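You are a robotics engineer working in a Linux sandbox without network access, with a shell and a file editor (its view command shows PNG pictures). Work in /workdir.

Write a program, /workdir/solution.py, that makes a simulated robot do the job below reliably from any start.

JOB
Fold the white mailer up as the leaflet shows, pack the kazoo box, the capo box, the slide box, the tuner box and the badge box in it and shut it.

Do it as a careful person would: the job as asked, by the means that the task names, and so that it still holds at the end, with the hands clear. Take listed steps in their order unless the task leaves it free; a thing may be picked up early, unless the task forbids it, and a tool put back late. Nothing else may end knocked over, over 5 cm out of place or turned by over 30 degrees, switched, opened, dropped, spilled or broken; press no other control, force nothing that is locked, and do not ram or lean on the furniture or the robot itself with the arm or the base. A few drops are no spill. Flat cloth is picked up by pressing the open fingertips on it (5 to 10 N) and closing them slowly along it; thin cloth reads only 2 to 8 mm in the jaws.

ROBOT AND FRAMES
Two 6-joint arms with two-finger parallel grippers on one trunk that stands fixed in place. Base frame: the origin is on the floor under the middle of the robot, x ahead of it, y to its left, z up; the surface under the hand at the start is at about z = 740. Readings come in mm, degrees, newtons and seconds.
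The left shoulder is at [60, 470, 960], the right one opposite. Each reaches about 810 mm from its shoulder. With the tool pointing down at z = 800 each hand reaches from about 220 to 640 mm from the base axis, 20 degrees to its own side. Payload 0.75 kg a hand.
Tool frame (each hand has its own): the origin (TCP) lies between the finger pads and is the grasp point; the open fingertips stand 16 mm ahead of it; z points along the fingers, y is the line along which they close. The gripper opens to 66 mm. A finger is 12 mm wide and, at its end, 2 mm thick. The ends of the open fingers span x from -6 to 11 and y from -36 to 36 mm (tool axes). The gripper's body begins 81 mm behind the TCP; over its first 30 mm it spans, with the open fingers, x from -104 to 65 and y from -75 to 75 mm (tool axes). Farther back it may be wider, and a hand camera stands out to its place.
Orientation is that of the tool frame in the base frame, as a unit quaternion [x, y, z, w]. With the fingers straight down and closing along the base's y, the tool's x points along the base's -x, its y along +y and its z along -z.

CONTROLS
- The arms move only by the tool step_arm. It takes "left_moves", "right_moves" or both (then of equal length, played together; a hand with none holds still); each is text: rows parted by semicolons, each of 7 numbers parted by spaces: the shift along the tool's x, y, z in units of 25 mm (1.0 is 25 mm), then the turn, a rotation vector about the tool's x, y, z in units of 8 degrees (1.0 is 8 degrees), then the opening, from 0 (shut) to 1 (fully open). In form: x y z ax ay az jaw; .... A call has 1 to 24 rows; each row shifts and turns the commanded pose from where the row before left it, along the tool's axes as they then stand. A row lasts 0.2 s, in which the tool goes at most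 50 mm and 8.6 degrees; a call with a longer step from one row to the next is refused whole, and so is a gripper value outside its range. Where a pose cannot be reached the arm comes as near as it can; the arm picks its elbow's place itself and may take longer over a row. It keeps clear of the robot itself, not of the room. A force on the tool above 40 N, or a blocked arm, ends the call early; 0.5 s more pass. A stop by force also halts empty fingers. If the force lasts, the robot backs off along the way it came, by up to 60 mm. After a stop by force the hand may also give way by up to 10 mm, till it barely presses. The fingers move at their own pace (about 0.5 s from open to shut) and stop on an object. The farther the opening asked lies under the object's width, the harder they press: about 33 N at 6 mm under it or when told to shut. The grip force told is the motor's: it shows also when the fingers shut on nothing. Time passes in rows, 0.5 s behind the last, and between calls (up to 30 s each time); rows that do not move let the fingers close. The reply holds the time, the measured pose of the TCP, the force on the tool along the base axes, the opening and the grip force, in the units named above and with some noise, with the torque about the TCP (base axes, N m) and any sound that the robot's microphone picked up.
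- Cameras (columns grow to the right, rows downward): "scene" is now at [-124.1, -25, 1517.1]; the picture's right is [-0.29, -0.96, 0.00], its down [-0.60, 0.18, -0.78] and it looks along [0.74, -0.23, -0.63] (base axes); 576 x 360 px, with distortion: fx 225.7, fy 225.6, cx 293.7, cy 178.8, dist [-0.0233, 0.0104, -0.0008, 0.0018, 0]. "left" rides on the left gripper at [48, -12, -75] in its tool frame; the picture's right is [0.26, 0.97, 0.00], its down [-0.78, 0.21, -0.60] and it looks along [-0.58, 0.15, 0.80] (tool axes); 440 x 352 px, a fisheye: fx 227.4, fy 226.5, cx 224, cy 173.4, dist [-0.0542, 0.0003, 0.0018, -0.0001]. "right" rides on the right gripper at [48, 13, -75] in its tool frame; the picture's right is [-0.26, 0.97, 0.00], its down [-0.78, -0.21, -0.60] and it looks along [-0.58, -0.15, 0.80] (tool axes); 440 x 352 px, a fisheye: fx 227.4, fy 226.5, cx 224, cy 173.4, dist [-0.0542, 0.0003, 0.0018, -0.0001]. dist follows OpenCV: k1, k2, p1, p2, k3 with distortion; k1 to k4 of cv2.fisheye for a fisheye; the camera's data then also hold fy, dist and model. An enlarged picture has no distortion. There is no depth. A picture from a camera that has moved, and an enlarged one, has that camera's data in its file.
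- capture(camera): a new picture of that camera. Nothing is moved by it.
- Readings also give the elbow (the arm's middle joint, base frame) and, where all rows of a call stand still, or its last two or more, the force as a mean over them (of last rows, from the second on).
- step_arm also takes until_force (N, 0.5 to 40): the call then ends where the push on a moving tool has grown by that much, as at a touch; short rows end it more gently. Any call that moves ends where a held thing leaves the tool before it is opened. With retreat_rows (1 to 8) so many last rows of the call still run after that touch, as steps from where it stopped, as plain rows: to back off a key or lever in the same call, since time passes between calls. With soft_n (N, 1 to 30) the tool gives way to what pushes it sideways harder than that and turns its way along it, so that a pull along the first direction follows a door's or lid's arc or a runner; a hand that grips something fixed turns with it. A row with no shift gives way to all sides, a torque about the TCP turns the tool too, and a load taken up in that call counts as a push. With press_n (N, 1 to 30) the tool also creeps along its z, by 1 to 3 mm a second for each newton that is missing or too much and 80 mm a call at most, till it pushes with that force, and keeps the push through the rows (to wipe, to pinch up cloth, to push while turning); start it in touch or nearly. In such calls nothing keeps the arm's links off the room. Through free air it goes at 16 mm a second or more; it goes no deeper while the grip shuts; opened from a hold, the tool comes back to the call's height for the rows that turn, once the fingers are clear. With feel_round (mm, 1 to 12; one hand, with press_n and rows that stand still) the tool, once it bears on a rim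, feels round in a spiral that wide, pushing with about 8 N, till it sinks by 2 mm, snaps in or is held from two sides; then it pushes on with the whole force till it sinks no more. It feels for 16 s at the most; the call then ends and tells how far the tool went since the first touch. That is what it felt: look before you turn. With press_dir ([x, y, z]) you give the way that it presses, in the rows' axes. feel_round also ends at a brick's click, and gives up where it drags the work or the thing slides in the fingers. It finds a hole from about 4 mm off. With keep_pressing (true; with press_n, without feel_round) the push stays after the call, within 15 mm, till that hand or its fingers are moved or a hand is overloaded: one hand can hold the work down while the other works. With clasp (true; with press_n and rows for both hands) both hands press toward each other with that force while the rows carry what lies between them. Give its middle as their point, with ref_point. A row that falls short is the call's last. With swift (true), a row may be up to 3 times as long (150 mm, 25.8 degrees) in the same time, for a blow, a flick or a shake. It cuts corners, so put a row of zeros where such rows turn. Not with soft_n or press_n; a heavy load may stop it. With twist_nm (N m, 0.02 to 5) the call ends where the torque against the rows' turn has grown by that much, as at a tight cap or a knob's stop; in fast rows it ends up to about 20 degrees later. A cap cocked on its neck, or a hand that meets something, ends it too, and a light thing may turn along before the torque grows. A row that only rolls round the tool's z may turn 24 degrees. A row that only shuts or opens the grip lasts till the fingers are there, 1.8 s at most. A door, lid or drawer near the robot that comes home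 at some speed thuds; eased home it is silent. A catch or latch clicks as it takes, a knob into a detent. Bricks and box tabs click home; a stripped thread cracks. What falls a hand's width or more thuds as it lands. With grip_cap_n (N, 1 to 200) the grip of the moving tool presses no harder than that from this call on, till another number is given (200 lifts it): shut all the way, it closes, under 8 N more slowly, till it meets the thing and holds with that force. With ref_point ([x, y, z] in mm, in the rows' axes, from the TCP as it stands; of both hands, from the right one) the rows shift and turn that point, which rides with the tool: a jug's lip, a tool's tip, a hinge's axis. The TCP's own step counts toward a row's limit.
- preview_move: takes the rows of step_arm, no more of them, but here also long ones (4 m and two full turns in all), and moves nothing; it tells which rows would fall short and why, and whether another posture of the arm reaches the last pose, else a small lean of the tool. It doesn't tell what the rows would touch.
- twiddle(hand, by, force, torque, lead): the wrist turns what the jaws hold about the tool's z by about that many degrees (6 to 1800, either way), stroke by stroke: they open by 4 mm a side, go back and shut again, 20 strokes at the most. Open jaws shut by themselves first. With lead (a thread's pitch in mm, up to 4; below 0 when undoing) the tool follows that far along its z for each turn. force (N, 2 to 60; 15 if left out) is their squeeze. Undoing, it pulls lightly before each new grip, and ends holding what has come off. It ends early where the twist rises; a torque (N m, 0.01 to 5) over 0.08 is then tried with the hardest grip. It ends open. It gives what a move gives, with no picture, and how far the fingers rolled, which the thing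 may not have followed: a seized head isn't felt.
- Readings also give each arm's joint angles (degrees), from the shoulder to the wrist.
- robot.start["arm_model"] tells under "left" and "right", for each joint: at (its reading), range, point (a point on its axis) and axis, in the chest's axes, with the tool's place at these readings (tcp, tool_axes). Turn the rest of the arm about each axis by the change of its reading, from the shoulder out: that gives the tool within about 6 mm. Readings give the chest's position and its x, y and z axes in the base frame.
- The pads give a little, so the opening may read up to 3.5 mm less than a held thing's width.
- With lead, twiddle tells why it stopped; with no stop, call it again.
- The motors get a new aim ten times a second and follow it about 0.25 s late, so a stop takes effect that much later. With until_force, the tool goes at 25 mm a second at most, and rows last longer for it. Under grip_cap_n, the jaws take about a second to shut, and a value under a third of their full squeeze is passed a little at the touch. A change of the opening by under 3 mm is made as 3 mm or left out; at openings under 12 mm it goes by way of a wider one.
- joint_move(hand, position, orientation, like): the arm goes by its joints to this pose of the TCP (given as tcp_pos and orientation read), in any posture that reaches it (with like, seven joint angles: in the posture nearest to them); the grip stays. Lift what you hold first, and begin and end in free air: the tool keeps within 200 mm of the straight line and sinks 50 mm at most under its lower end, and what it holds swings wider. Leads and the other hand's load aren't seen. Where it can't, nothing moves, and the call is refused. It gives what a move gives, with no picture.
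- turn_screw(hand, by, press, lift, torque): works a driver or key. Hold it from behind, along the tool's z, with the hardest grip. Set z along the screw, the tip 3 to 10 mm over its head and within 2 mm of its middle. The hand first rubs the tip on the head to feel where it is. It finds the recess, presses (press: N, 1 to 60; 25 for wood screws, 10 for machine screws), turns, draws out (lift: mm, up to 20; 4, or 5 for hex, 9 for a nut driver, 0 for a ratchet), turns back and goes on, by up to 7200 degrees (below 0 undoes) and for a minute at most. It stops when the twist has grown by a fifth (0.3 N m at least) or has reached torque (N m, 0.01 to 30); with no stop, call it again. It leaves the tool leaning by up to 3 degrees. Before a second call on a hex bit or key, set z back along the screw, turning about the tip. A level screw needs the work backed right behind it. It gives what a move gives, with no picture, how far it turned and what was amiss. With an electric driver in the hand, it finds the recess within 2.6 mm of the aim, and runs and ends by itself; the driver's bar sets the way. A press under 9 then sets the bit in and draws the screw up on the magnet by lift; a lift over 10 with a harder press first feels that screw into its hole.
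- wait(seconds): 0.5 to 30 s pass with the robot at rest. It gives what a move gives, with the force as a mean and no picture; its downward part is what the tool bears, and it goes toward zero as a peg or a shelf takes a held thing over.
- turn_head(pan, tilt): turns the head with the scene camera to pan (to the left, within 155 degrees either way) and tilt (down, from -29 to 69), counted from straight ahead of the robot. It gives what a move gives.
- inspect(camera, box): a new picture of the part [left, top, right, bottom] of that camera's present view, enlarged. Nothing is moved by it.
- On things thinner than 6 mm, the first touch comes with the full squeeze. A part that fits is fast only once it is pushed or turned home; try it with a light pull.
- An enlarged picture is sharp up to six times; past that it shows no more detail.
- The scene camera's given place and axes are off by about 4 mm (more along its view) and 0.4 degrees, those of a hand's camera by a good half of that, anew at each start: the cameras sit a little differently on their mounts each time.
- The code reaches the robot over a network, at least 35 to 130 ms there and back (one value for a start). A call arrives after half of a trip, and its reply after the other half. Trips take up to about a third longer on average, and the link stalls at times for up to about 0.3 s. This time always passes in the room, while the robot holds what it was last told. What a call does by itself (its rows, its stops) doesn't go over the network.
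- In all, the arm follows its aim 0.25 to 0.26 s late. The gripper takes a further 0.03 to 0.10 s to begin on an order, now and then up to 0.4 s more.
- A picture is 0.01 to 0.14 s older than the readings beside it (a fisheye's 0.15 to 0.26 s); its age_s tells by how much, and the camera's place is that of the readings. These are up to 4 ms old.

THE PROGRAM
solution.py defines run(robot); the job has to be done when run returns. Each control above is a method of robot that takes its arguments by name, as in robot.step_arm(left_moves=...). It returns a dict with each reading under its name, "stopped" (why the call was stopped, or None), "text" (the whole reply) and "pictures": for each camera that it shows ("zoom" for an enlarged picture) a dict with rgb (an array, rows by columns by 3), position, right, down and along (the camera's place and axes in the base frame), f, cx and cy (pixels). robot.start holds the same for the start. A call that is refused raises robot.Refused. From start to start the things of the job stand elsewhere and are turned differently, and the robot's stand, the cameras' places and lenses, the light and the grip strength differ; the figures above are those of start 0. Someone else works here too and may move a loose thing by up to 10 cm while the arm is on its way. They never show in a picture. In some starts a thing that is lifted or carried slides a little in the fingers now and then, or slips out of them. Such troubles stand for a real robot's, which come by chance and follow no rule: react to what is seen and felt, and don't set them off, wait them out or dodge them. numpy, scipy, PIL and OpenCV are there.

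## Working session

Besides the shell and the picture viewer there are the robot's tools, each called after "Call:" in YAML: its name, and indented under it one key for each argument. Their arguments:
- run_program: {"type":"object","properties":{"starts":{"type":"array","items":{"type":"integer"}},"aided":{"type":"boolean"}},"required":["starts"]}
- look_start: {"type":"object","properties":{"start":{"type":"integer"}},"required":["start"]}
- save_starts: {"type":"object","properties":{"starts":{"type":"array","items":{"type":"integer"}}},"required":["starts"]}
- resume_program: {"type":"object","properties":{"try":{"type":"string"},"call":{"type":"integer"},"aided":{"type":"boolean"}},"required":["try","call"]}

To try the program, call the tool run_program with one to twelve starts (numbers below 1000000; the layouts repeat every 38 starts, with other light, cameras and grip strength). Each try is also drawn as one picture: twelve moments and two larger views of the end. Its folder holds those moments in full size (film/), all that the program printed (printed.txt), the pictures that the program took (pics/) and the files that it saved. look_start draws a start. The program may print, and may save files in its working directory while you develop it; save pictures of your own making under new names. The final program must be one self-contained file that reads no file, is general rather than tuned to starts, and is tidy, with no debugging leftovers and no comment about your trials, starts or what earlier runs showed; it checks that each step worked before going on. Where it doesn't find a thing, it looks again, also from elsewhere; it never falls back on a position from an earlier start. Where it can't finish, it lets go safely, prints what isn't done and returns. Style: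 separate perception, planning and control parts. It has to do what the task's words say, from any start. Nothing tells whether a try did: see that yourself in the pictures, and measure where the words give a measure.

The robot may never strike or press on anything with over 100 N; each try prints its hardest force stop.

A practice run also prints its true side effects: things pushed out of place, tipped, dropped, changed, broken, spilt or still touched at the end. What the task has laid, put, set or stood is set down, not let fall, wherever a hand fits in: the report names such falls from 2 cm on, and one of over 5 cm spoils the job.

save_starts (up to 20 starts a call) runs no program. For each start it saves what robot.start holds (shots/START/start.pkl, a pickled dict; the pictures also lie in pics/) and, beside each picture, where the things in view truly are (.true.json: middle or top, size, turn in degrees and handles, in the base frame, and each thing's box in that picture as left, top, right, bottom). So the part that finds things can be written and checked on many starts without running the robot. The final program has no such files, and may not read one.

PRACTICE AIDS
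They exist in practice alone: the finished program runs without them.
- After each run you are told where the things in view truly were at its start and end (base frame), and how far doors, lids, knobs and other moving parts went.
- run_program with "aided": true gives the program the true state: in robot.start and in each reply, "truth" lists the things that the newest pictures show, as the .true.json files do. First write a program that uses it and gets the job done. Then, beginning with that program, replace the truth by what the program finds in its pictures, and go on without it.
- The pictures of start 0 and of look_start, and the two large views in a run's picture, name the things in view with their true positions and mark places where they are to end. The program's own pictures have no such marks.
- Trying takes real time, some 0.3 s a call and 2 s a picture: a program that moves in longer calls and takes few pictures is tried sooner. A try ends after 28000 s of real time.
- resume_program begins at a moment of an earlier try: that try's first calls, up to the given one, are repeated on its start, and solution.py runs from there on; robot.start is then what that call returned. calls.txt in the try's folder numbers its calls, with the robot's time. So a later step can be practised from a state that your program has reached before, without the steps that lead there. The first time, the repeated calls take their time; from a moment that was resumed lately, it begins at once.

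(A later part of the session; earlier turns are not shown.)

```bash
cd /workdir; cat src/z_dev.py src/zz_exp.py; cat tools/sh.py tools/ed.py
```

```text
import pickle, os, time, copy, traceback
np.set_printoptions(suppress=True, linewidth=200, precision=1)
DEV = {'cal': '', 'finds': [], 'n': 0, 'truth': {}, 'when': {}, 'log': [], 'offset': None, 'verbose': 1, 'use_truth': False, 'stop': None}
_call = Rig.call
def _counted(self, name, **k):
    DEV['n'] += 1
    r = _call(self, name, **k)
    for p in (r.get('pictures') or {}).values(): p['call'] = DEV['n']
    for t in r.get('truth') or []:
        DEV['truth'][t['name']] = t; DEV['when'][t['name']] = DEV['n']
    if r.get('stopped') and 'left the tool' not in r['stopped'] or 'out of reach' in r.get('text', ''):
        say('STOP call', DEV['n'], (r.get('stopped') or [l for l in r['text'].split('\n') if 'out of reach' in l][0])[:110])
    if r.get('heard'): note('heard', DEV['n'], r['heard'])
    return r
Rig.call = _counted
def note(*a):
    with open('notes.txt', 'a') as f: print(*a, file=f)
def say(*a):
    print(*a); note(*a)

def picklable():
    import sys, types
    m = types.ModuleType('<run_path>'); m.__dict__.update(globals()); sys.modules['<run_path>'] = m

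def truth_name(n):
    n = n.replace('near', 'right').replace('far', 'left')
    return 'white mailer ' + {'right wall': 'right side', 'left wall': 'left side', 'flap': 'lid flap'}.get(n, n.replace('wing', 'lid wing'))
HINGES = [n for n in PANELS if n != 'base']
CEN = {n: np.r_[(np.min(PANELS[n].outline, 0) + np.max(PANELS[n].outline, 0)) / 2, 1.5] for n in HINGES}
def true_mailer(w, since):
    T = DEV['truth']; fresh = lambda n: DEV['when'].get(n, -1) > since
    for n in HINGES:
        if not fresh(truth_name(n)) and (n in w.doubt.former or truth_name(n) not in T):
            w.zoom([apply(w.mailer.pose @ folded(n, w.mailer.angles), CEN[n])], 0)
    A = {n: T.get(truth_name(n), {}).get('now', 0.) for n in HINGES}; m = T['white mailer']; place = np.array([*m['centre'][:2], m['yaw'] % 360])
    ns = [n for n in HINGES if fresh(truth_name(n)) and n not in ('inner wall',)]
    if len(ns) > 2 and not m['tilt']:
        P = np.array([apply(folded(n, A), CEN[n])[:2] for n in ns] + [[0, 0]]); Q = np.array([T[truth_name(n)]['centre'][:2] for n in ns] + [place[:2]])
        p, q = P - P.mean(0), Q - Q.mean(0); y = atand((p[:, 0] * q[:, 1] - p[:, 1] * q[:, 0]).sum(), (p * q).sum())
        place[2] += np.clip(wrap(y - place[2]), -.5, .5)
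    return Mailer(place, A), m['tilt'], [n for n in HINGES if not fresh(truth_name(n))]
SHORT = {n: ''.join(k[0] for k in n.split()) + ('g' if 'wing' in n else '') for n in HINGES}; SHORT['front wall'] = 'FW'; SHORT['flap'] = 'fl'
def brief(m, old=None):
    return '(%.0f,%.0f,%.1f) ' % tuple(m.place) + ' '.join('%s=%.0f' % (SHORT[n], a) for n, a in m.angles.items() if abs(a - (old.angles[n] if old else 0)) > 1.5)
_look = Workshop.look; _shots = Workshop.mailer_shots
def _logged_shots(w, *a, **k):
    s = _shots(w, *a, **k); DEV['shots'] = s; return s
Workshop.mailer_shots = _logged_shots
def arms_now(w): return {h: (a.kinematics, w.rig.joints(h), w.rig.opening(h)) for h, a in w.rig.arms.items()}
def dev_look(w):
    since = DEV['n']; e = dict(expected=copy.deepcopy(w.mailer), doubt=copy.deepcopy(w.doubt), corr=w.correction, arms=arms_now(w), white=w.white, latched=w.rig.clicks >= TABS)
    doubt, lost, flag = w.doubt, None, False
    try: flag = _look(w)
    except Setback as s: lost = s
    e['seen'] = copy.deepcopy(w.mailer); after = w.doubt
    e['calls'] = [s.picture['call'] for s in DEV['shots']]; old = DEV.get('last'); msg = 'LOST ' if lost else '' if flag else 'unclear '
    if DEV['n'] - since > 2: msg += 'x%d ' % (DEV['n'] - since)
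    if DEV['truth']:
        w.doubt = doubt; m, tilt, stale = true_mailer(w, since); w.doubt = after
        if DEV['offset'] is None: DEV['offset'] = lying(DEV['first']) @ inverse(lying(m.place)) if norm((DEV['first'] - m.place)[:2]) < 15 else np.eye(4)
        m.place = place_of(DEV['offset'] @ m.pose); e.update(truth=m, tilt=tilt, stale=stale, items={i.name: DEV['truth'].get(i.name) for i in ITEMS})
        d = {SHORT[n]: round(w.mailer.bend(n) - m.bend(n)) for n in HINGES if abs(w.mailer.bend(n) - m.bend(n)) > (9 if 'ear' in n else 4) and n not in stale and n != 'inner wall' and not (n == 'wall top' and 'inner wall' in stale)}
        dp = w.mailer.place - m.place
        if d or norm(dp[:2]) > 2.5 or abs(dp[2]) > 1: msg += 'ERR %s %s' % (dp, d)
        if DEV['use_truth']: w.mailer = copy.deepcopy(m)
        msg += ' tilt %d' % tilt if tilt else ''
    note('  look', e['calls'][0], brief(e.get('truth', w.mailer), old), msg); DEV['last'] = copy.deepcopy(e.get('truth', w.mailer))
    with open('looks.pkl', 'ab') as f: pickle.dump(e, f)
    if lost: raise lost
    return flag
Workshop.look = dev_look
_hand = Workshop.look_from_hand
def dev_hand(w, name, former):
    e = dict(name=name, former=former, expected=copy.deepcopy(w.mailer), arm=copy.deepcopy(w.rig.arms[RIGHT]), reply={k: v for k, v in w.rig.reply.items() if k not in ('pictures', 'truth')}, call=DEV['n'] + 1)
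    _hand(w, name, former); e['truth'] = DEV['last']
    note('  hand', e['call'], name, '%.0f -> %.0f' % (e['expected'].angles[name], w.mailer.angles[name]), 'true %.0f' % DEV['last'].angles[name] if DEV['truth'] else '')
    with open('hands.pkl', 'ab') as f: pickle.dump(e, f)
Workshop.look_from_hand = dev_hand
_locate = Packer.locate; _find = BoxFinder.find
def dev_find(f):
    r = _find(f); DEV['finds'].append(dict(call=f.shot.picture['call'], pose=f.shot.pose, merit=r[1], box=r[0])); return r
BoxFinder.find = dev_find
def dev_locate(w, item, hand=None):
    e = dict(item=item.name, expected=copy.deepcopy(w.boxes.get(item.name)), mailer=copy.deepcopy(w.mailer), corr=w.correction, since=DEV['n'], boxes=copy.deepcopy(w.boxes), arms=arms_now(w), hand=hand, white=w.white, whites={h: a.camera_white for h, a in w.rig.arms.items()})
    msg, lost, DEV['finds'] = '', None, []
    try: e['seen'] = copy.deepcopy(_locate(w, item, hand))
    except Setback as s: lost = s
    e['until'] = DEV['n']; e['finds'] = DEV['finds']; t = DEV['truth'].get(item.name)
    if t:
        lo, hi = t['foot_top_z']; size = np.array(item.size, float)
        if abs(hi - lo - size[1]) < abs(hi - lo - size[2]) - 1 and t['tilt'] > 45: size = size[[0, 2, 1]]
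        b = Box(item, (DEV['offset'] if DEV['offset'] is not None else np.eye(4)) @ lying([*t['centre'][:2], t['yaw']], lo), size); e['truth'] = b
        if 'seen' in e: msg = 'err %.1f %s' % (b.distance_from(e['seen']), (e['seen'].pose - b.pose)[:3, 3]) + ' stale' * (DEV['when'][item.name] <= e['since'])
        msg += ' tilt %d' % t['tilt'] if t['tilt'] else ''
    b = w.boxes.get(item.name); note('  box', e['since'] + 1, item.name, hand or '', 'LOST' if lost else np.r_[place_of(b.pose), b.pose[2, 3]].round(), ' '.join('%.2f' % f['merit'] for f in e['finds']), msg)
    with open('boxes.pkl', 'ab') as f: pickle.dump(e, f)
    if lost: raise lost
    return b
Packer.locate = dev_locate
_pick = Packer.pick_up
def dev_pick(w, box, t):
    note('  pick', box.item.name, t.hand, 'lean %.0f' % np.degrees(np.arccos(-t.grasp[2, 2])), 'to', place_of(t.goal), 'tray' if t.into_tray else 'relay'); _pick(w, box, t)
Packer.pick_up = dev_pick
_slide = Packer.slide_box
def dev_slide(w, box, t):
    note('  pick', box.item.name, t.hand, 'lean S%.0f' % np.degrees(np.arccos(-t.grasp[2, 2])), 'to', place_of(t.goal), 'slide'); _slide(w, box, t)
Packer.slide_box = dev_slide
_around = Workshop.look_around
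def dev_around(w):
    _around(w); DEV['first'] = w.mailer.place.copy()
Workshop.look_around = dev_around

def logged(cls, name):
    f = getattr(cls, name)
    def g(w, *a, **k):
        n = DEV['n']; r = f(w, *a, **k); return r
    def h(w, *a, **k):
        note(name, *[x for x in a if isinstance(x, str)], *[x.place for x in a if isinstance(x, Move)], '@%d' % DEV['n'], 't=%.0f' % w.rig.reply['t']); return f(w, *a, **k)
    setattr(cls, name, h)
for _n in ('move_mailer', 'fold', 'fold_ear', 'roll_front_wall', 'tuck_in', 'latch', 'raise_back_wall', 'pack_next', 'lift_lid', 'close_lid', 'tuck_flap', 'press_lid', 'reopen_lid', 'let_go'): logged(Job, _n)
_touch = Rig.touch_down
def dev_touch(rig, h, f, at):
    n = DEV['n']; r = _touch(rig, h, f, at); note('  touch rise %.1f push %.0f reads %.0f in %d' % (*r, rig.reply[h + '_contact_force'][2], DEV['n'] - n)); return r
Rig.touch_down = dev_touch
_level = Folding.level
def dev_level(w, *a):
    r = _level(w, *a); note('  level', r); return r
Folding.level = dev_level
_cal = Workshop.calibrate
def dev_cal(w, h):
    c = _cal(w, h); note('calibrated', h, c, w.rig.arms[h].kinematics.offsets, '@%d' % DEV['n'], DEV['cal'], w.rig.arms[h].camera_white); return c
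_sound = ArmCalibration.is_sound
def dev_sound(c):
    DEV['cal'] = '%d views %.2f px' % (len(c.views), np.median(np.abs(c.residuals(c.x))) if c.views else 0); return _sound(c)
ArmCalibration.is_sound = dev_sound
Workshop.calibrate = dev_cal

_take = Job.take_step
def dev_take(w, steps):
    state = {k: v for k, v in w.__dict__.items() if k not in ('rig', 'room', 'planner', 'survey', 'scene')}
    if not os.path.exists('fixed.pkl'): pickle.dump((w.survey, w.scene), open('fixed.pkl', 'wb'))
    with open('ck.pkl', 'ab') as f: pickle.dump((DEV['n'], state, w.rig.arms, w.rig.clicks, {k: DEV.get(k) for k in ('truth', 'when', 'offset', 'first')}), f)
    if DEV['stop'] and steps[0] == DEV['stop']: raise GiveUp('dev stop')
    try: _take(w, steps)
    except Setback as e: note('SETBACK', e); raise
Job.take_step = dev_take
def unpickle_all(path):
    out = []
    with open(path, 'rb') as f:
        while f.peek(1): out.append(pickle.load(f))
    return out
def resumed(*pairs):
    def prepare(w):
        when = lambda folder, call: [float(l.split()[1]) for l in open(f'/workdir/runs/{folder}/calls.txt') if l.split()[0] == str(call)][0]
        folder, call = min(zip(pairs[::2], pairs[1::2]), key=lambda p: abs(when(*p) - w.rig.reply['t'])); note('resumed', folder, call)
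        n, state, arms, clicks, dev = [c for c in unpickle_all(f'/workdir/runs/{folder}/ck.pkl') if c[0] == call][-1]
        w.__dict__.update(state); w.rig.arms = arms; w.rig.clicks = clicks; DEV.update(dev); DEV['n'] = n
        w.survey, w.scene = pickle.load(open(f'/workdir/runs/{folder}/fixed.pkl', 'rb'))
    Job.prepare = prepare
_run = run
def run(robot):
    picklable(); t = time.process_time()
    try: _run(robot)
    except Exception: say(traceback.format_exc()[-900:])
    note('end', DEV['n'], 'cpu %.0f' % (time.process_time() - t))
def trace(method, hinge, rows=24, truth=()):
    """log the right hand's state after every step_arm inside a method"""
    f = getattr(Job, method)
    def g(w, *a, **k):
        call = Rig.call; Rig.ROWS_PER_CALL = rows
        def c(rig, name, **kw):
            r = call(rig, name, **kw)
            if name == 'step_arm':
                F = w.mailer.pose @ hinge_frame(hinge or a[0]); P = inverse(F) @ rig.pose(RIGHT); d = rig.opening(RIGHT)
                t = sorted([apply(P, fingertip(s, d))[[0, 2]] for s in (1, -1)], key=lambda p: -p[0]); x = ''
                if truth and t[0][1] < 45:
                    call(rig, 'capture', camera='right'); T = DEV['truth']; x = ' '.join('%.0f' % T[truth_name(n)]['now'] for n in truth) + ' tilt %.0f' % T['white mailer']['tilt']
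                if t[0][1] < 45: note('    %d lean %.1f in %s out %s d %.1f g %.0f F %s %s' % (DEV['n'], atand(-P[0, 2], -P[2, 2]), t[0], t[1], d, r['right_finger_force'], np.round(F[:3, :3].T @ r['right_contact_force']), x))
            return r
        Rig.call = c
        try: return f(w, *a, **k)
        finally: Rig.call = call; Rig.ROWS_PER_CALL = 24
    setattr(Job, method, g)
def only(rounds):
    Job.MOST_ROUNDS = rounds
def film(method, names, skip=0, rows=24):
    """a scene zoom and the true angles after every longer step_arm inside a method"""
    f = getattr(Job, method)
    def g(w, *a, **k):
        call = Rig.call; n = [0]; Rig.ROWS_PER_CALL = rows
        def c(rig, name, **kw):
            r = call(rig, name, **kw)
            if name == 'step_arm' and max(str(v).count(';') for v in kw.values()) > 0:
                n[0] += 1
                if n[0] > skip:
                    Rig.call = call; w.zoom(apply(w.mailer.pose, grid((-130, 130), (-150, 200), (0, 200))), 0); Rig.call = c; T = DEV['truth']; m = T['white mailer']
                    I = inverse(w.mailer.pose)
                    note('   ', DEV['n'], 'at', np.round(m['centre'][:2]), 'yaw %.0f tilt %.0f' % (m['yaw'] % 360, m['tilt']), ' '.join('%s=%.0f' % (SHORT[n], T[truth_name(n)]['now']) for n in names if DEV['when'].get(truth_name(n)) == DEV['n']),
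                         *['%s %s F%s' % (h[0], np.round(apply(I @ rig.pose(h), TIP)), np.round(I[:3, :3] @ r[h + '_contact_force'])) for h in SIDE])
            return r
        Rig.call = c
        try: return f(w, *a, **k)
        finally: Rig.call = call; Rig.ROWS_PER_CALL = 24
    setattr(Job, method, g)
def spoil_closing():
    f = Job.tuck_flap; n = [0]
    def g(w, push, tuck):
        n[0] += 1
        if n[0] == 1: raise Setback('dev')
        if n[0] > 2: return f(w, push, tuck)
        w.rig.line(LEFT, tuck.point(-150, 50), tuck.point(-150, 112)); w.rig.line(RIGHT, push.astride(72), push.astride(86), step=2.5); w.rig.line(LEFT, tuck.point(-105, 112))
    Job.tuck_flap = g
def watch(method, hinge, names, at=(0, -90, 30), rows=24, hands=(RIGHT,), top=62):
    """after every step_arm inside a method: a close scene zoom, true angles, fingertips in the true hinge frame"""
    f = getattr(Job, method)
    def g(w, *a, **k):
        call = Rig.call; Rig.ROWS_PER_CALL = rows
        def c(rig, name, **kw):
            r = call(rig, name, **kw)
            if name == 'step_arm' and any(h + '_moves' in kw for h in hands) and min(rig.pose(h)[2, 3] for h in hands) < TABLE + 130:
                Rig.call = call; w.zoom([apply(w.mailer.pose, at)], 0); Rig.call = c; T = DEV['truth']; m = T['white mailer']
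                F = DEV['offset'] @ lying([*m['centre'][:2], m['yaw']]) @ hinge_frame(hinge); s = ''
                for h in hands:
                    P = inverse(F) @ rig.pose(h); d = rig.opening(h); t = sorted([apply(P, fingertip(s, d)) for s in (1, -1)], key=lambda p: -p[0])
                    s += ' in %.0f,%.0f out %.0f,%.0f l%.0f d%.0f g%.0f F%.0f,%.0f' % (*t[0][[0, 2]], *t[1][[0, 2]], atand(-P[0, 2], -P[2, 2]), d, r[h + '_finger_force'], *(F[:3, :3].T @ r[h + '_contact_force'])[[0, 2]])
                if t[0][2] < top: note('   ', DEV['n'], ' '.join('%.0f' % T[truth_name(n)]['now'] for n in names), 't%.0f' % m['tilt'], s)
            return r
        Rig.call = c
        try: return f(w, *a, **k)
        finally: Rig.call = call; Rig.ROWS_PER_CALL = 24
    setattr(Job, method, g)
FRONT = ['front wall', 'wall top', 'inner wall']
def watch_turn():
    f = Rig.play
    def g(rig, paths, *a, **k):
        f(rig, paths, *a, **k); w = DEV.get('job')
        if w and LEFT in paths and apply(rig.pose(LEFT), TIP)[2] < TABLE + 90:
            w.zoom([apply(w.mailer.pose, (0, -90, 30))], 0); T = DEV['truth']; m = T['white mailer']; F = DEV['offset'] @ lying([*m['centre'][:2], m['yaw']]) @ hinge_frame('front wall')
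            note('    L', DEV['n'], ' '.join('%.0f' % T[truth_name(n)]['now'] for n in FRONT), 't%.0f' % m['tilt'], apply(inverse(F) @ rig.pose(LEFT), TIP)[[0, 2]].round(), (F[:3, :3].T @ rig.reply['left_contact_force'])[[0, 2]].round())
    Rig.play = g; r = Job.roll_front_wall
    def h(w):
        DEV['job'] = w
        try: r(w)
        finally: DEV['job'] = None
    Job.roll_front_wall = h
"""sh.py RUN call call ...: montage of the pictures taken at (or first after) these calls"""
from S import *
D=glob.glob(f'/workdir/runs/{sys.argv[1]}*')[0]+'/'; m=picmap(D); ims=[]
for c in sys.argv[2:]:
    k=min(k for k in m if k>=int(c)); im=cv2.resize(cv2.imread(m[k]),(576,360)); cv2.putText(im,str(k),(5,20),0,.6,(0,255,255),2); ims.append(im)
n=2 if len(ims)<=4 else 3
while len(ims)%n: ims.append(ims[0]*0)
im=np.vstack([np.hstack(ims[i:i+n]) for i in range(0,len(ims),n)])
cv2.imwrite('/workdir/view/a.png',im if n==2 else cv2.resize(im,None,fx=.85,fy=.85,interpolation=cv2.INTER_AREA))
def sub(p,*pairs):
    p='/workdir/src/'+p.removesuffix('.py')+'.py'; s=open(p).read()
    for a,b in zip(pairs[::2],pairs[1::2]):
        assert s.count(a)==1,(p,a,s.count(a)); s=s.replace(a,b)
    open(p,'w').write(s)
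def between(p,a,b,new):
    """replaces from the start of a up to (not including) b; b=None: to the end"""
    p='/workdir/src/'+p.removesuffix('.py')+'.py'; s=open(p).read(); assert s.count(a)==1,(p,a,s.count(a)); i=s.index(a); j=len(s) if b is None else s.index(b,i+1)
    open(p,'w').write(s[:i]+new+s[j:])
```

```bash
cd /workdir; cut -c1-220 runs/098_start0/notes.txt | tail -90
```

```text
let_go @1146 t=1983
  look 1154 (468,-226,179.8) FW=53 nw=86 ffe=77 
move_mailer [ 458. -249.  188.] @1156 t=2003
  look 1159 (468,-226,179.7)  
  look 1171 (457,-249,187.5)  
roll_front_wall @1172 t=2029
    L 1183 52 7 54 t0 [-41.  16.] [-12.   3.]
    L 1185 82 7 54 t0 [-13.  39.] [11. -4.]
  look 1186 (459,-214,185.0) FW=82 nw=88 nbe=42 ffe=87 unclear ERR [ 1.  -0.  -0.1] {'nfe': 21, 'nbe': 36, 'ffe': -12}
    L 1190 90 7 54 t0 [-7. 52.] [ 1. -6.]
    L 1192 91 7 54 t0 [-4. 52.] [-30.   5.]
STOP call 1193 stopped in row 6 (left hand): the force on the tool passed its limit at 40 N (the readings are from after the 
SETBACK stopped in row 6 (left hand): the force on the tool passed its limit at 40 N (the readings
let_go @1194 t=2067
  look 1202 (466,-224,182.8) FW=53 nw=85 nbe=60 ffe=77 
move_mailer [ 443.  -190.5  162. ] @1204 t=2086
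  look 1207 (466,-224,182.8)  
  look 1219 (444,-183,162.5)  
roll_front_wall @1220 t=2112
    L 1231 52 7 54 t0 [-40.  17.] [-5.  2.]
    L 1233 52 7 54 t0 [-40.  15.] [ 6. -5.]
    L 1235 52 7 54 t0 [-41.  16.] [ 6. -5.]
    L 1237 83 7 54 t0 [-12.  43.] [-9.  2.]
  look 1238 (457,-193,160.6) FW=83 nw=88 ffe=88 ERR [ 2.5 -0.4 -0.4] {'ffe': -13}
    L 1242 90 7 54 t1 [-6. 52.] [-8. -5.]
    L 1244 91 7 54 t2 [-3. 54.] [-17.   4.]
    L 1246 92 7 54 t0 [-4. 52.] [-27.   6.]
    L 1248 92 7 54 t0 [-4. 52.] [-21.  12.]
    L 1250 92 7 54 t0 [-4. 52.] [-15.  14.]
    L 1252 92 7 54 t0 [-4. 52.] [-14.  15.]
  look 1258 (440,-247,161.9) FW=54 nw=85 ffe=78 x5 
SETBACK the front wall stands at 55 degrees only
let_go @1260 t=2157
  look 1267 (440,-252,162.3)  
move_mailer [ 428. -174.  176.] @1268 t=2191
  look 1271 (440,-252,162.3)  
  look 1283 (428,-171,176.3)  
roll_front_wall @1284 t=2215
    L 1295 52 7 54 t5 [-42.  19.] [-6.  3.]
    L 1297 52 7 54 t5 [-42.  17.] [-0.  2.]
    L 1299 52 7 54 t5 [-43.  16.] [ 5. -7.]
    L 1301 81 7 54 t5 [-13.  41.] [-11.   2.]
  look 1302 (436,-177,174.3) FW=82 nw=92 nbe=53 ffe=87 ERR [ 0.8 -1.2 -0.6] {'wt': -6, 'bw': -4, 'ffe': -9} tilt 5
    L 1306 90 7 54 t1 [-5. 51.] [-5. -6.]
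    L 1308 91 7 54 t1 [-5. 49.] [-19.   3.]
    L 1310 91 7 54 t1 [-6. 40.] [-34.   4.]
    L 1312 91 7 54 t2 [-6. 34.] [-21.   4.]
    L 1314 91 7 54 t2 [-6. 32.] [-24.   3.]
    L 1316 91 7 54 t1 [-6. 32.] [-23.   4.]
  look 1319 (432,-224,177.4) FW=57 nw=85 nbe=60 ffe=79 unclear ERR [-0.6 28.4  0.3] {'FW': 29, 'wt': -32, 'bw': 5, 'nfe': 23, 'nbe': -58, 'ffe': 11}
tuck_in @1321 t=2264
    1330 53 7 54 t0  in -2,22 out -35,21 l-1 d32 g0 F12,2
    1333 76 4 33 t0  in 2,20 out -11,20 l-1 d12 g16 F14,11
    1335 76 4 32 t0  in 1,20 out -11,20 l-1 d11 g33 F8,13
    1337 57 6 51 t0  in 1,16 out -31,16 l-1 d30 g0 F-13,-4
    1339 55 6 51 t0  in -1,14 out -32,13 l-1 d30 g0 F10,3
    1341 53 6 51 t0  in -2,12 out -33,11 l-1 d30 g0 F10,2
    1343 49 6 51 t0  in -5,11 out -36,10 l-0 d30 g1 F4,3
    1345 62 8 37 t0  in -5,16 out -24,16 l-0 d17 g29 F-1,14
    1347 84 6 42 t0  in 1,17 out -17,23 l20 d17 g9 F-8,-2
    1349 53 6 47 t0  in -2,14 out -33,14 l0 d30 g0 F10,1
    1351 52 6 48 t0  in -3,11 out -34,11 l-0 d30 g0 F12,2
    1353 51 6 48 t0  in -5,11 out -36,11 l-0 d30 g0 F12,2
    1355 49 6 48 t0  in -6,11 out -37,11 l-0 d30 g0 F-7,-3
    1357 84 1 21 t0  in 2,23 out -4,23 l1 d5 g33 F-4,1
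    1359 85 6 36 t0  in 0,19 out -15,25 l20 d16 g8 F-8,-2
    1361 53 6 41 t0  in -4,14 out -35,14 l0 d30 g0 F11,2
    1363 50 6 43 t0  in -5,11 out -36,11 l-0 d30 g0 F12,2
    1365 83 2 2 t0  in 0,24 out -6,24 l0 d5 g33 F4,16
    1367 87 6 18 t0  in 1,22 out -13,27 l20 d14 g10 F-7,-0
    1369 54 7 30 t0  in -2,14 out -33,14 l0 d30 g0 F11,2
    1371 52 7 30 t0  in -4,13 out -35,13 l-0 d30 g0 F11,2
    1373 51 7 32 t0  in -5,12 out -36,12 l0 d30 g0 F10,3
    1375 50 7 33 t0  in -5,11 out -36,11 l0 d30 g0 F-13,-4
    1377 85 2 -0 t0  in 2,25 out -4,25 l1 d5 g33 F-4,2
    1379 87 7 18 t0  in 1,22 out -12,27 l20 d13 g10 F-8,2
    1381 54 7 28 t0  in -3,14 out -34,14 l0 d30 g0 F10,2
    1383 51 7 30 t0  in 24,15 out -43,15 l-0 d66 g0 F-13,-3
    1385 51 7 30 t0  in 24,15 out -43,15 l-0 d66 g0 F-12,-4
  look 1393 (449,-224,176.6) FW=51 iw=30 fw=68 ffe=74 LOST x5 ERR [-17.6  28.3   1. ] {'FW': 39, 'wt': 142, 'bw': 5, 'fw': 21, 'ffe': 16}
  look 1399 (449,-224,176.8)  LOST x5 ERR [-17.6  28.3   0.9] {'bw': 5, 'l': 5, 'nbe': -59}
SETBACK the mailer is not to be seen
let_go @1407 t=2356
  look 1411 (449,-224,176.8)  LOST x5 ERR [-17.6  28.3   0.9] {'bw': 5, 'l': 5, 'nbe': -59}
  look 1423 (449,-224,176.8)  LOST x5 ERR [-17.6  28.3   0.9] {'bw': 5, 'l': 5, 'nbe': -59}
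let_go @1431 t=2356
  look 1435 (449,-224,176.8)  LOST x5 ERR [-17.6  28.3   0.9] {'bw': 5, 'l': 5, 'nbe': -59}
  look 1447 (449,-224,176.8)  LOST x5 ERR [-17.6  28.3   0.9] {'bw': 5, 'l': 5, 'nbe': -59}
let_go @1455 t=2356
end 1455 cpu 355
```

```bash
cd /workdir; for s in 0 2 6 18 21 24; do echo == $s; awk '/^roll_front_wall/{c++} c==1' runs/098_start$s/notes.txt | awk '/^(raise_back|move_mailer|latch|fold|let_go)/{exit} {print}' | cut -c1-150 | head -24; done; grep -n "wall top\|wt=" runs/098_start0/notes.txt | head -8;  grep -n "wall top\|wt=" runs/098_start2/notes.txt | head
```

```text
== 0
roll_front_wall @476 t=828
    L 487 0 3 15 t0 [-124.    8.] [-8.  3.]
    L 489 0 3 15 t0 [-124.    7.] [11. -5.]
    L 491 0 3 15 t0 [-125.    6.] [ 9. -6.]
    L 494 66 11 39 t0 [-18.  75.] [11. -2.]
  look 495 (444,-208,187.6) FW=67 wt=11 iw=39 nw=82 nfe=85 ffe=83 ERR [-1.3  1.   0.2] {'wt': -7, 'ffe': -11}
    L 499 90 10 36 t0 [14. 78.] [-15.   2.]
    L 501 91 16 51 t0 [20. 71.] [-24.  12.]
    L 503 91 18 62 t0 [22. 68.] [-19.  18.]
    L 505 91 18 72 t0 [22. 66.] [-10.  18.]
    L 507 91 18 75 t0 [22. 65.] [-11.  20.]
    L 509 91 19 80 t0 [22. 64.] [-8. 25.]
    L 511 89 18 89 t0 [24. 61.] [-6. 15.]
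  look 514 (438,-170,184.8) FW=88 wt=16 iw=102 nw=88 nfe=90 ffe=89 unclear ERR [  2.7 -14.5   0.1] {'FW': -27, 'wt': 9, 'ffe': -10}
SETBACK the front wall stands at 61 degrees only
== 2
roll_front_wall @468 t=830
    L 479 0 14 -1 t0 [-128.    8.] [-10.   4.]
    L 481 0 14 -1 t0 [-127.    6.] [2. 3.]
    L 483 0 14 -1 t0 [-129.    5.] [ 9. -6.]
    L 486 58 52 7 t0 [-20.  71.] [13. -1.]
  look 487 (447,-197,198.9) FW=58 wt=52 iw=7 nw=85 nfe=84 ffe=81 ERR [ 2.1 -0.2 -0.1] {'wt': -7, 'nfe': -11}
    L 491 86 43 5 t0 [12. 75.] [-19.   2.]
    L 493 90 53 7 t0 [21. 69.] [-17.   9.]
    L 495 90 66 10 t0 [24. 65.] [-13.  14.]
    L 497 90 67 10 t0 [24. 64.] [-9. 14.]
    L 499 90 70 12 t0 [24. 63.] [-12.  17.]
    L 501 90 73 22 t0 [24. 60.] [ 7. 23.]
    L 503 89 74 22 t0 [24. 59.] [-10.  17.]
  look 506 (446,-194,198.8) FW=84 wt=91 iw=20 nw=90 nfe=89 fw=91 ffe=91 unclear ERR [ 0.6 -0.3  0.1] {'FW': 6, 'wt': -9}
tuck_in @507 t=879
    516 88 97 48 t0  in 27,27 out -5,27 l0 d32 g1 F-4,2
    519 88 97 47 t0  in 29,27 out -4,27 l0 d32 g3 F1,5
STOP call 520 left hand out of reach, approached as far as the arm can: row 2 (row 2: the arm would meet the other arm; shor
SETBACK out of reach
== 6
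roll_front_wall @603 t=1024
    L 614 0 20 -0 t0 [-127.    6.] [-9.  4.]
    L 617 67 44 6 t0 [-13.  74.] [-18.   2.]
  look 618 (377,-254,187.5) FW=67 wt=44 iw=6 nw=81 nfe=84 ffe=84 unclear ERR [-0.2  0.4  0.1] {'wt': -7}
    L 622 90 38 4 t0 [17. 77.] [-21.   2.]
    L 624 91 52 9 t0 [23. 68.] [-24.   9.]
    L 626 91 67 12 t0 [26. 62.] [-12.  13.]
    L 628 91 68 12 t0 [26. 62.] [-21.  14.]
    L 630 88 97 15 t0 [25. 52.] [ 3. 15.]
    L 632 88 98 12 t0 [25. 52.] [-14.   9.]
  look 635 (376,-253,188.2) FW=88 wt=98 iw=11 nw=91 nfe=90 fw=90 ffe=90 unclear 
tuck_in @636 t=1069
    645 88 98 42 t0  in 29,28 out -3,28 l0 d32 g2 F-0,2
    648 89 98 43 t0  in 31,27 out -2,27 l0 d32 g3 F-4,8
    651 89 96 64 t0  in 19,20 out -2,20 l0 d21 g26 F10,18
    653 89 96 65 t0  in 20,20 out -2,20 l0 d20 g26 F9,18
    655 89 96 58 t1  in 28,15 out -2,15 l-0 d29 g2 F-7,-5
    657 89 97 59 t0  in 27,13 out -3,13 l0 d28 g1 F7,5
    659 89 97 59 t0  in 27,13 out -2,13 l0 d28 g2 F1,6
    661 89 97 59 t0  in 27,12 out -2,12 l0 d29 g2 F-0,6
    663 89 90 73 t0  in 21,11 out -2,11 l-0 d22 g23 F-4,9
    665 90 84 79 t1  in 22,12 out -9,23 l20 d32 g9 F-2,-1
    667 88 86 70 t0  in 26,14 out -3,15 l3 d28 g2 F-0,0
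    670 88 86 69 t0  in 26,15 out -3,15 l0 d28 g2 F6,3
== 18
roll_front_wall @399 t=698
  look 403 (416,-300,192.3)  
    L 412 -0 13 -1 t0 [-129.    8.] [-8.  5.]
    L 414 -0 13 -1 t0 [-128.    6.] [1. 2.]
    L 416 -0 13 -1 t0 [-130.    6.] [ 6. -5.]
STOP call 417 stopped in row 12 (left hand): the force on the tool passed its limit at 40 N (the readings are from after the
SETBACK stopped in row 12 (left hand): the force on the tool passed its limit at 40 N (the reading
== 21
roll_front_wall @433 t=772
  look 437 (421,-315,182.7)  ERR [ 1.1 -0.7 -0.4] {'FW': -4}
    L 446 -0 13 -1 t0 [-128.    6.] [-10.   4.]
    L 449 59 52 7 t0 [-18.  74.] [12. -2.]
  look 450 (421,-237,180.1) FW=59 wt=52 iw=7 nw=83 nfe=84 ffe=82 
    L 454 87 43 5 t0 [16. 77.] [-18.   2.]
    L 456 91 49 10 t0 [24. 71.] [-19.   9.]
    L 458 88 74 12 t0 [26. 64.] [-10.  11.]
    L 460 88 79 14 t0 [25. 60.] [-11.  11.]
    L 462 88 80 14 t0 [25. 60.] [ 5. 20.]
    L 464 88 80 15 t0 [25. 60.] [ 3. 25.]
    L 466 88 80 14 t0 [25. 60.] [-9. 14.]
  look 469 (420,-233,180.8) FW=88 wt=80 iw=14 nw=92 nfe=90 fw=87 ffe=93 unclear ERR [ 1.3 -0.4 -0.1] {'ffe': -17}
tuck_in @470 t=824
    477 89 97 48 t0  in 27,26 out -4,27 l1 d31 g2 F3,1
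    480 89 97 48 t0  in 27,27 out -4,27 l0 d31 g3 F5,7
    483 89 95 66 t0  in 19,22 out -2,23 l0 d21 g28 F12,15
    485 89 94 67 t0  in 19,23 out -2,23 l0 d21 g28 F10,14
    487 89 94 58 t0  in 28,19 out -4,19 l0 d30 g1 F-9,0
    489 89 94 59 t0  in 27,18 out -4,18 l0 d30 g1 F7,6
    491 89 95 60 t0  in 27,14 out -4,14 l0 d30 g2 F5,6
    493 89 96 61 t0  in 27,10 out -4,11 l0 d30 g2 F1,5
    495 90 71 109 t0  in 8,9 out -2,9 l-0 d8 g28 F-4,11
heard 496 click, click
== 24
roll_front_wall @432 t=751
  look 436 (439,-288,186.9)  
    L 445 0 12 2 t0 [-126.    7.] [-9.  4.]
    L 447 0 12 2 t0 [-127.    8.] [11. -5.]
    L 449 0 12 2 t0 [-127.    8.] [-9.  2.]
    L 452 59 48 11 t0 [-16.  78.] [12. -2.]
  look 453 (432,-210,184.5) FW=59 wt=48 iw=11 nw=80 nfe=82 ffe=81 ERR [ 3.5  0.1 -0.3] {'FW': -4, 'wt': 6}
    L 457 86 41 9 t0 [19. 80.] [-17.   2.]
    L 459 91 44 16 t0 [27. 74.] [-17.  10.]
    L 461 86 74 17 t0 [29. 65.] [-7. 10.]
    L 463 86 80 16 t0 [28. 61.] [ 2. 12.]
    L 465 86 80 16 t0 [28. 61.] [10. 18.]
    L 467 86 80 17 t0 [28. 61.] [-6. 22.]
    L 469 86 80 17 t0 [28. 61.] [ 2. 17.]
  look 472 (431,-205,185.3) FW=86 wt=80 iw=17 nw=92 nfe=90 fw=87 ffe=91 unclear 
tuck_in @473 t=804
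    482 89 97 46 t0  in 26,31 out -5,31 l1 d31 g3 F9,-0
    485 89 97 45 t0  in 26,31 out -6,31 l0 d32 g4 F-3,9
    488 89 96 64 t0  in 18,24 out -5,24 l0 d23 g30 F14,18
    490 89 96 64 t0  in 18,24 out -4,24 l0 d22 g30 F13,17
    492 89 96 60 t0  in 26,15 out -4,15 l-0 d30 g3 F-11,-4
    494 89 97 61 t0  in 25,13 out -5,13 l0 d30 g2 F6,0
    497 89 97 60 t0  in 26,14 out -4,14 l0 d30 g2 F0,2
    499 89 97 61 t0  in 26,13 out -5,13 l0 d30 g3 F6,4
79:fold wall top @434 t=768
83:  look 460 (482,-404,205.4) wt=3 iw=15 
92:  look 495 (444,-208,187.6) FW=67 wt=11 iw=39 nw=82 nfe=85 ffe=83 ERR [-1.3  1.   0.2] {'wt': -7, 'ffe': -11}
100:  look 514 (438,-170,184.8) FW=88 wt=16 iw=102 nw=88 nfe=90 ffe=89 unclear ERR [  2.7 -14.5   0.1] {'FW': -27, 'wt': 9, 'ffe': -10}
103:  look 522 (439,-170,184.7) FW=51 wt=7 iw=59 nw=85 nfe=83 ffe=81 
78:fold wall top @429 t=773
82:  look 454 (473,-406,185.3) wt=14 
91:  look 487 (447,-197,198.9) FW=58 wt=52 iw=7 nw=85 nfe=84 ffe=81 ERR [ 2.1 -0.2 -0.1] {'wt': -7, 'nfe': -11}
99:  look 506 (446,-194,198.8) FW=84 wt=91 iw=20 nw=90 nfe=89 fw=91 ffe=91 unclear ERR [ 0.6 -0.3  0.1] {'FW': 6, 'wt': -9}
108:  look 530 (433,-183,189.4) FW=50 wt=56 iw=23 nw=87 nfe=85 fw=84 ffe=83 unclear ERR [-3.3 -0.   1.1] {'wt': -9, 'ffe': 10}
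125:  look 590 (429,-216,165.7) FW=91 wt=58 nfe=101 ffe=98 unclear ERR [0.8 0.9 0.1] {'nfe': -16}
155:  look 662 (431,-233,164.0) FW=52 wt=55 iw=58 nw=87 nfe=85 ffe=83 unclear 
169:  look 706 (444,-190,200.5) FW=80 wt=52 iw=56 nw=89 nfe=89 ffe=88 unclear ERR [ 0.7  0.3 -0.3] {'ffe': 15}
175:  look 722 (447,-197,199.7) FW=52 wt=54 nw=87 nfe=85 ffe=83 
180:  look 739 (447,-197,199.7) FW=89 wt=51 nfe=90 ffe=92 unclear ERR [ 1.4  0.7 -0.2] {'nfe': -25, 'ffe': 10}
```

```bash
cd /workdir; cat src/c_mailer.py; cat src/e3_stations.py | head -90
```

```text
# ======================================================================================================
# Models: the mailer and the things to pack
# ======================================================================================================
# The mailer's frame lies under the middle of its base; y runs from the front wall to the lid, and the
# "near" side wall is at +x. Panels are described where they lie in the flat blank.

CARD = 3.0
SIDE_X, EAR_Y, WING_X = 106.5, 88.2, 102.3
FRONT_Y, TOP_Y, INNER_Y, BACK_Y, LID_Y, FLAP_Y = -91.7, -144.7, -151.5, 91.6, 144.6, 317.6
SIDE_LENGTH, WING_LENGTH, FLAP_LENGTH, ROLL_LENGTH = 52.3, 44.1, 46.0, 58.0
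SIDES = {'near': 1, 'far': -1}
TABS = 2


@dataclass
class Panel:
    parent: str
    hinge: tuple            # a point on the hinge
    outward: tuple          # from the parent into this panel
    outline: list


def mirrored(half):
    return half + [(-x, y) for x, y in half[::-1]]


def make_panels():
    panels = {
        'base': Panel('', (0, 0), (0, 0), mirrored([(SIDE_X, FRONT_Y), (SIDE_X, BACK_Y)])),
        'front wall': Panel('base', (0, FRONT_Y), (0, -1), mirrored([(SIDE_X, FRONT_Y), (SIDE_X, TOP_Y)])),
        'wall top': Panel('front wall', (0, TOP_Y), (0, -1), mirrored([(102.8, TOP_Y), (102.8, INNER_Y)])),
        'inner wall': Panel('wall top', (0, INNER_Y), (0, -1), mirrored(
            [(102.6, INNER_Y), (99.7, -202.5), (76.2, -202.5), (73.3, -205.5), (43, -205.5), (40.3, -202.5)])),
        'back wall': Panel('base', (0, BACK_Y), (0, 1), mirrored([(106, BACK_Y), (106, LID_Y)])),
        'lid': Panel('back wall', (0, LID_Y), (0, 1), mirrored([(WING_X, LID_Y), (WING_X, FLAP_Y)])),
        'flap': Panel('lid', (0, FLAP_Y), (0, 1), mirrored([(96.6, FLAP_Y), (85, FLAP_Y + FLAP_LENGTH)]))}
    wall = [(SIDE_X, -EAR_Y), (SIDE_X + SIDE_LENGTH, -EAR_Y), (SIDE_X + SIDE_LENGTH, EAR_Y), (SIDE_X, EAR_Y)]
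    ear = [(109.7, EAR_Y), (156.8, EAR_Y), (156.8, 128), (146.5, 147.8), (109.7, 147.8)]
    wing = [(WING_X, 151.5), (110, 153.5), (118, 159), (128, 169), (138, 184), (146.4, 201), (146.4, 294.5), (WING_X, 312.5)]
    for side, s in SIDES.items():
        panels[f'{side} wall'] = Panel('base', (s * SIDE_X, 0), (s, 0), [(s * x, y) for x, y in wall])
        panels[f'{side} wing'] = Panel('lid', (s * WING_X, 245), (s, 0), [(s * x, y) for x, y in wing])
        for end, e in (('front', -1), ('back', 1)):
            panels[f'{side} {end} ear'] = Panel(f'{side} wall', (s * 133, e * EAR_Y), (0, e),
                                                [(s * x, e * y) for x, y in ear])
    return panels


PANELS = make_panels()
BLANK_OUTLINE = mirrored([
    (40.3, -202.5), (43, -205.5), (73.3, -205.5), (76.2, -202.5), (99.7, -202.5), (102.8, -146), (107, -146),
    (109.7, -147.8), (146.5, -147.8), (156.8, -128), (156.8, -88.7), (158.8, -88.7), (158.8, 88.7), (156.8, 88.7),
    (156.8, 128), (146.5, 147.8), (109.7, 147.8), (106, 145.5), (102.5, 145.5), (102.5, 151.5), (110, 153.5),
    (118, 159), (128, 169), (138, 184), (146, 201), (146, 294.5), (102.5, 312), (102.5, 318.5), (96.3, 319.5),
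    (85, 363.5)])


def rim_samples(outline, step, shortest=12):
    """Points along the longer edges of a polygon in the plane z = 0, and the outward normals there."""
    corners = np.array(outline, float)
    sense = np.sign(cv2.contourArea(corners.astype(np.float32), oriented=True))
    points, normals = [], []
    for a, b in zip(corners, np.roll(corners, -1, 0)):
        length, along = norm(b - a), unit(b - a)
        if length >= shortest:
            for s in span(3, length - 3, step):
                points.append([*(a + along * s), 0])
                normals.append([sense * along[1], -sense * along[0], 0])
    return np.array(points).reshape(-1, 3), np.array(normals).reshape(-1, 3)


def folded(name, angles):
    """Takes a panel's flat coordinates to the mailer's frame, with the hinges at the given angles."""
    panel = PANELS[name]
    if not panel.parent:
        return np.eye(4)
    (ox, oy), pivot, angle = panel.outward, np.array([*panel.hinge, CARD / 2]), angles.get(name, 0.0)
    R = spin(0, oy * angle) if oy else spin(1, -ox * angle)
    return folded(panel.parent, angles) @ frame(R, pivot - R @ pivot)


def lineage(name):
    """A panel and the panels that carry it."""
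    return [name] + lineage(PANELS[name].parent) if name else []


def hinge_frame(name):
    """A frame under a hinge of the flat blank: x points inward, y along the hinge and z up."""
    inward = -np.array([*PANELS[name].outward, 0.0])
    return frame(np.stack([inward, np.cross(Z, inward), Z], 1), [*PANELS[name].hinge, 0])


def face_samples(outline, step=14):
    corners = np.array(outline, np.float32)
    inside = [p for p in grid(*[span(low, high, step) for low, high in zip(corners.min(0), corners.max(0))])
              if cv2.pointPolygonTest(corners, tuple(p), True) > -1]
    return np.c_[np.vstack([corners, inside]), np.full(len(corners) + len(inside), CARD / 2)]


FACE_SAMPLES = {name: face_samples(panel.outline) for name, panel in PANELS.items()}


def shell(angles, rims_only=False):
    """Points all over the card, or along the panels' rims alone, in the mailer's frame."""
    return np.vstack([apply(folded(name, angles), rim_samples(panel.outline, 45, 6)[0] if rims_only
                            else FACE_SAMPLES[name]) for name, panel in PANELS.items()])


@dataclass
class Mailer:
    place: np.ndarray       # x, y, yaw
    angles: dict = field(default_factory=lambda: {name: 0.0 for name in PANELS if name != 'base'})

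    @property
    def pose(self):
        return lying(self.place)

    def bend(self, name):
        """A hinge's angle; the two hinges that flank the narrow top of the front wall count as one."""
        return self.angles[name] + (self.angles['inner wall'] if name == 'wall top' else 0)


def rest_angle(overbend):
    """The angle to which a hinge springs back."""
    return 0.56 * (overbend - 14)


@dataclass
class Item:
    name: str
    size: tuple
    tint: tuple
    slot: tuple             # where it goes in the mailer, its long side along y


ITEMS = [Item('kazoo box', (100, 28, 22), ((0.55, 0.45), (0.85, 1.3)), (-68, 5)),
         Item('capo box', (80, 40, 20), ((-0.36, 0.27), (-0.42, 0), (-1.2, 0.05)), (-4, 32)),
         Item('slide box', (66, 26, 24), ((0.22, -0.3), (0.36, -0.7)), (62, 38)),
         Item('tuner box', (46, 40, 22), ((0.82, 0.06), (1.4, 0.35)), (62, -32)),
         Item('badge box', (42, 42, 18), ((0.36, -0.05), (0.58, 0.03)), (-4, -38))]


@dataclass
class Box:
    """An item as it lies: the pose of the middle of its underside, and its length, width and height."""
    item: Item
    pose: np.ndarray
    size: np.ndarray

    def skin(self):
        return apply(self.pose, grid(*[span(-s / 2, s / 2, 7) for s in self.size[:2]], span(0, self.size[2], 12)))

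    def distance_from(self, other):
        """How far its corners lie from those of another."""
        mine, theirs = (apply(box.pose, grid((-0.5, 0.5), (-0.5, 0.5), [0]) * box.size)[:, :2] for box in (self, other))
        return norm(mine[:, None] - theirs).min(1).max()

    def turned_like(self, other):
        """The same box, described by whichever of its equal poses is nearest to another's."""
        poses = self.pose @ frame(spin(2, np.arange(0, 360, 90)))
        return Box(self.item, poses[norm(turn_vector(inverse(other.pose) @ poses)).argmin()], other.size)


BOARD_HEIGHT = 9.0
LEAFLET_FACE = np.array([(-210, -96, 0), (210, -96, 0), (210, 45, 265), (-210, 45, 265.0)])
# ======================================================================================================
# Planning: where the mailer has to lie for each step
# ======================================================================================================

@dataclass
class Crease:
    """How a panel is folded by straddling its hinge."""
    panel: str
    length: float
    enough: float           # rest angle to reach
    overbend: float         # angle to which it is pushed for that
    squeeze: float          # N on the edge while lifting
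    first_lean: float = 33
    lean: float = 52
    widest_pin: float = 14

    def gain(self, angle):
        """By how much a stroke raises the rest angle."""
        return np.interp(angle, [0, 20, 45, self.enough + 5], [13, 16, 20, 2])


CREASES = {crease.panel: crease for crease in (
    [Crease(f'{side} wall', SIDE_LENGTH, 83, 172, 12.5) for side in SIDES]
    + [Crease(f'{side} wing', WING_LENGTH, 86, 172, 7.5) for side in SIDES]
    + [Crease('flap', FLAP_LENGTH, 66, 140, 11), Crease('wall top', 56, 11, 0, 7.5, 45, 45, 5.5)])}
EAR_FOLDED, EAR_SQUARE, BACK_WALL_CREASED, LID_STUCK, LID_SHUT, FLAP_TUCKED = 60, 86, 18, 70, 86, 70
SLIDES = (0, 45, 90)
FOOTING = np.array([(-85, -75, 0), (85, -75, 0), (-60, 110, 0), (60, 110, 0.0)])


def roll_strokes(angles, slide):
    roll = FrontRoll(angles['front wall'], angles['wall top'] + angles['inner wall'], slide)
    grip = WallGrip('near', 55, 89 if roll.sprung_back else min(angles['near wall'] - 2, 86), [np.eye(4), shift(y=-slide)], 92)
    grip.variants = [(1, 25)]
    return [grip, roll, TuckIn(slide)]


@dataclass
class Task:
    """What a step asks of the mailer's place."""
    ways: list              # alternatives, each a list of strokes
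    footing: np.ndarray = field(default_factory=lambda: FOOTING)    # points that need the table under them

    def way_merits(self, arms, room, places):
        poses = lying(places)
        return np.array([np.min([stroke.merits(arms, room, poses).max(1) for stroke in way], 0) - 0.5 * i
                         for i, way in enumerate(self.ways)])

    def leeway(self, arms, room, places, angles):
        """The leeway of hands and card at each place."""
        leeway = np.minimum(card_leeway(room, places, angles), room.inset(apply(lying(places), self.footing)).min(1) / 2)
        hopeful = leeway > -5
        leeway[~hopeful] = -50
        if hopeful.any():
            leeway[hopeful] = np.minimum(leeway[hopeful], self.way_merits(arms, room, places[hopeful]).max(0))
        return leeway


def apart(places, place):
    """Millimetres between places of the mailer, a degree counting for three."""
    return norm((places - place) * [1, 1, 3])


def card_leeway(room, places, angles):
    rims = shell(angles, rims_only=True)
    return in_batches(lambda some: room.clearance(apply(lying(some), rims)).min(1), places) / 2


def folding_task(name, angles):
    crease, now = CREASES[name], angles[name]
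    stages = [now] + [angle for angle in (30, 55, 74) if now + 5 < angle < crease.enough + 4]
    fingers = grid([-crease.length - 8 if now < Straddle.FLAT else 0, 40], (-10, 10), [0])
    return Task([[Straddle(crease, angle) for angle in stages]], np.vstack([FOOTING, apply(hinge_frame(name), fingers)]))


def task_for(step, angles):
    if step in CREASES:
        return folding_task(step, angles)
    if step.endswith('ear'):
        return Task([[EarRoll(*step.split()[:2], angles)]])
    if step == 'front wall':
        return Task([roll_strokes(angles, slide) for slide in SLIDES])
    if step == 'latch':
        return Task([[TopPress()]])
    if step == 'back wall':
        return Task([[Clamp(), LidLift(angles)] + [EarFlatten(side, 70) for side in SIDES]])
    return Task([[Packing()] if step == 'packing' else [LidPush(), FlapTuck()]])


LATCHED = {'front wall': 90, 'wall top': 80, 'inner wall': 100, 'near wall': 89, 'far wall': 89,
```

```bash
cd /workdir; for f in runs/0[6-9]*_start*/notes.txt; do r=$(awk '/^fold wall top/{c=1;printf "| ";next} c&&/level|touch/{printf "%s ", ($1=="level")?"L"$2:"r"$3} c&&/look/&&/wt=|iw=/{match($0,/\(.*/); printf "%s ", substr($0,RSTART,48); c=0} /^(fold|move|roll|let)/{c=0}' $f); [ -n "$r" ] && echo "$(echo $f | cut -d/ -f2) $r"; done | cut -c1-200 | tail -70
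```

```text
063_start21 | L-4.5 (411,-310,185.4) iw=13  | (410,-321,185.8) iw=25  
063_start24 | L-2.0 (424,-336,187.4) wt=14 iw=-1  | (423,-338,187.5) wt=22  
064_start7 | 
072_start0 | L-2.0 (443,-401,176.2) wt=12  | (443,-403,176.3) wt=19  
072_start11 | L-2.5 (454,-346,200.5) wt=12  | (454,-352,201.2) wt=17  | (456,-357,201.6) wt=20 iw=2  
072_start21 | L-2.0 (434,-361,182.9) wt=11 iw=3  | (434,-365,183.5) wt=17 iw=5  
082_start0 | r-0.6 L-3.0 (456,-274,191.1) wt=11  | r-1.5 (459,-280,191.0) wt=14 iw=1  | r-1.5 (460,-283,191.6) wt=22 iw=3  
082_start11 | r-1.3 L-2.0 (445,-356,191.7) wt=6 iw=10  | r-1.8 (445,-359,191.9) wt=7 iw=19  
082_start21 | r-0.2 L-2.5 (445,-351,173.3) wt=13  | r-0.8 (445,-354,173.2) wt=19  | r-0.4 (444,-363,174.1) wt=22  
082_start6 | r-0.6 L-2.0 (377,-497,169.7) wt=14  | r-1.2 (376,-500,170.1) wt=21  
094_start11 | r-1.3 L-2.0 
097_start0 | r-0.9 L-2.0 (423,-379,171.3) wt=12  | r-1.1 (421,-383,171.4) wt=18  
097_start11 | r-0.6 L-2.0 (418,-325,190.1) wt=3  | r-0.8 L-2.5 (421,-328,191.1) wt=13  
097_start21 | r0.0 L-2.0 (424,-317,184.0) wt=13  | r-0.0 (423,-321,184.5) wt=19  
097_start6 | r-1.2 L-2.5 (341,-496,154.7) wt=12  | r-1.5 (340,-500,154.9) wt=19  
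098_start0 | r-0.5 L-2.0 (482,-404,205.4) wt=3 iw=15  
098_start18 | r-1.2 L-2.0 (416,-300,192.1) wt=13  
098_start2 | r-0.3 L-2.0 (473,-406,185.3) wt=14  
098_start21 | r-0.2 L-2.5 (421,-315,182.5) wt=13 ERR [ 1.1 -0.7 -0.2] {'FW 
098_start24 | r-0.6 L-2.0 (439,-288,186.7) wt=12 iw=2  
098_start6 | r-1.4 L-2.0 (368,-380,191.1) wt=12 ERR [ 1.2 -0.2 -0. ] {'wt | r-1.3 L-2.5 (371,-383,192.0) wt=20 ERR [ 0.6 -0.2 -0. ] {'wt 
```

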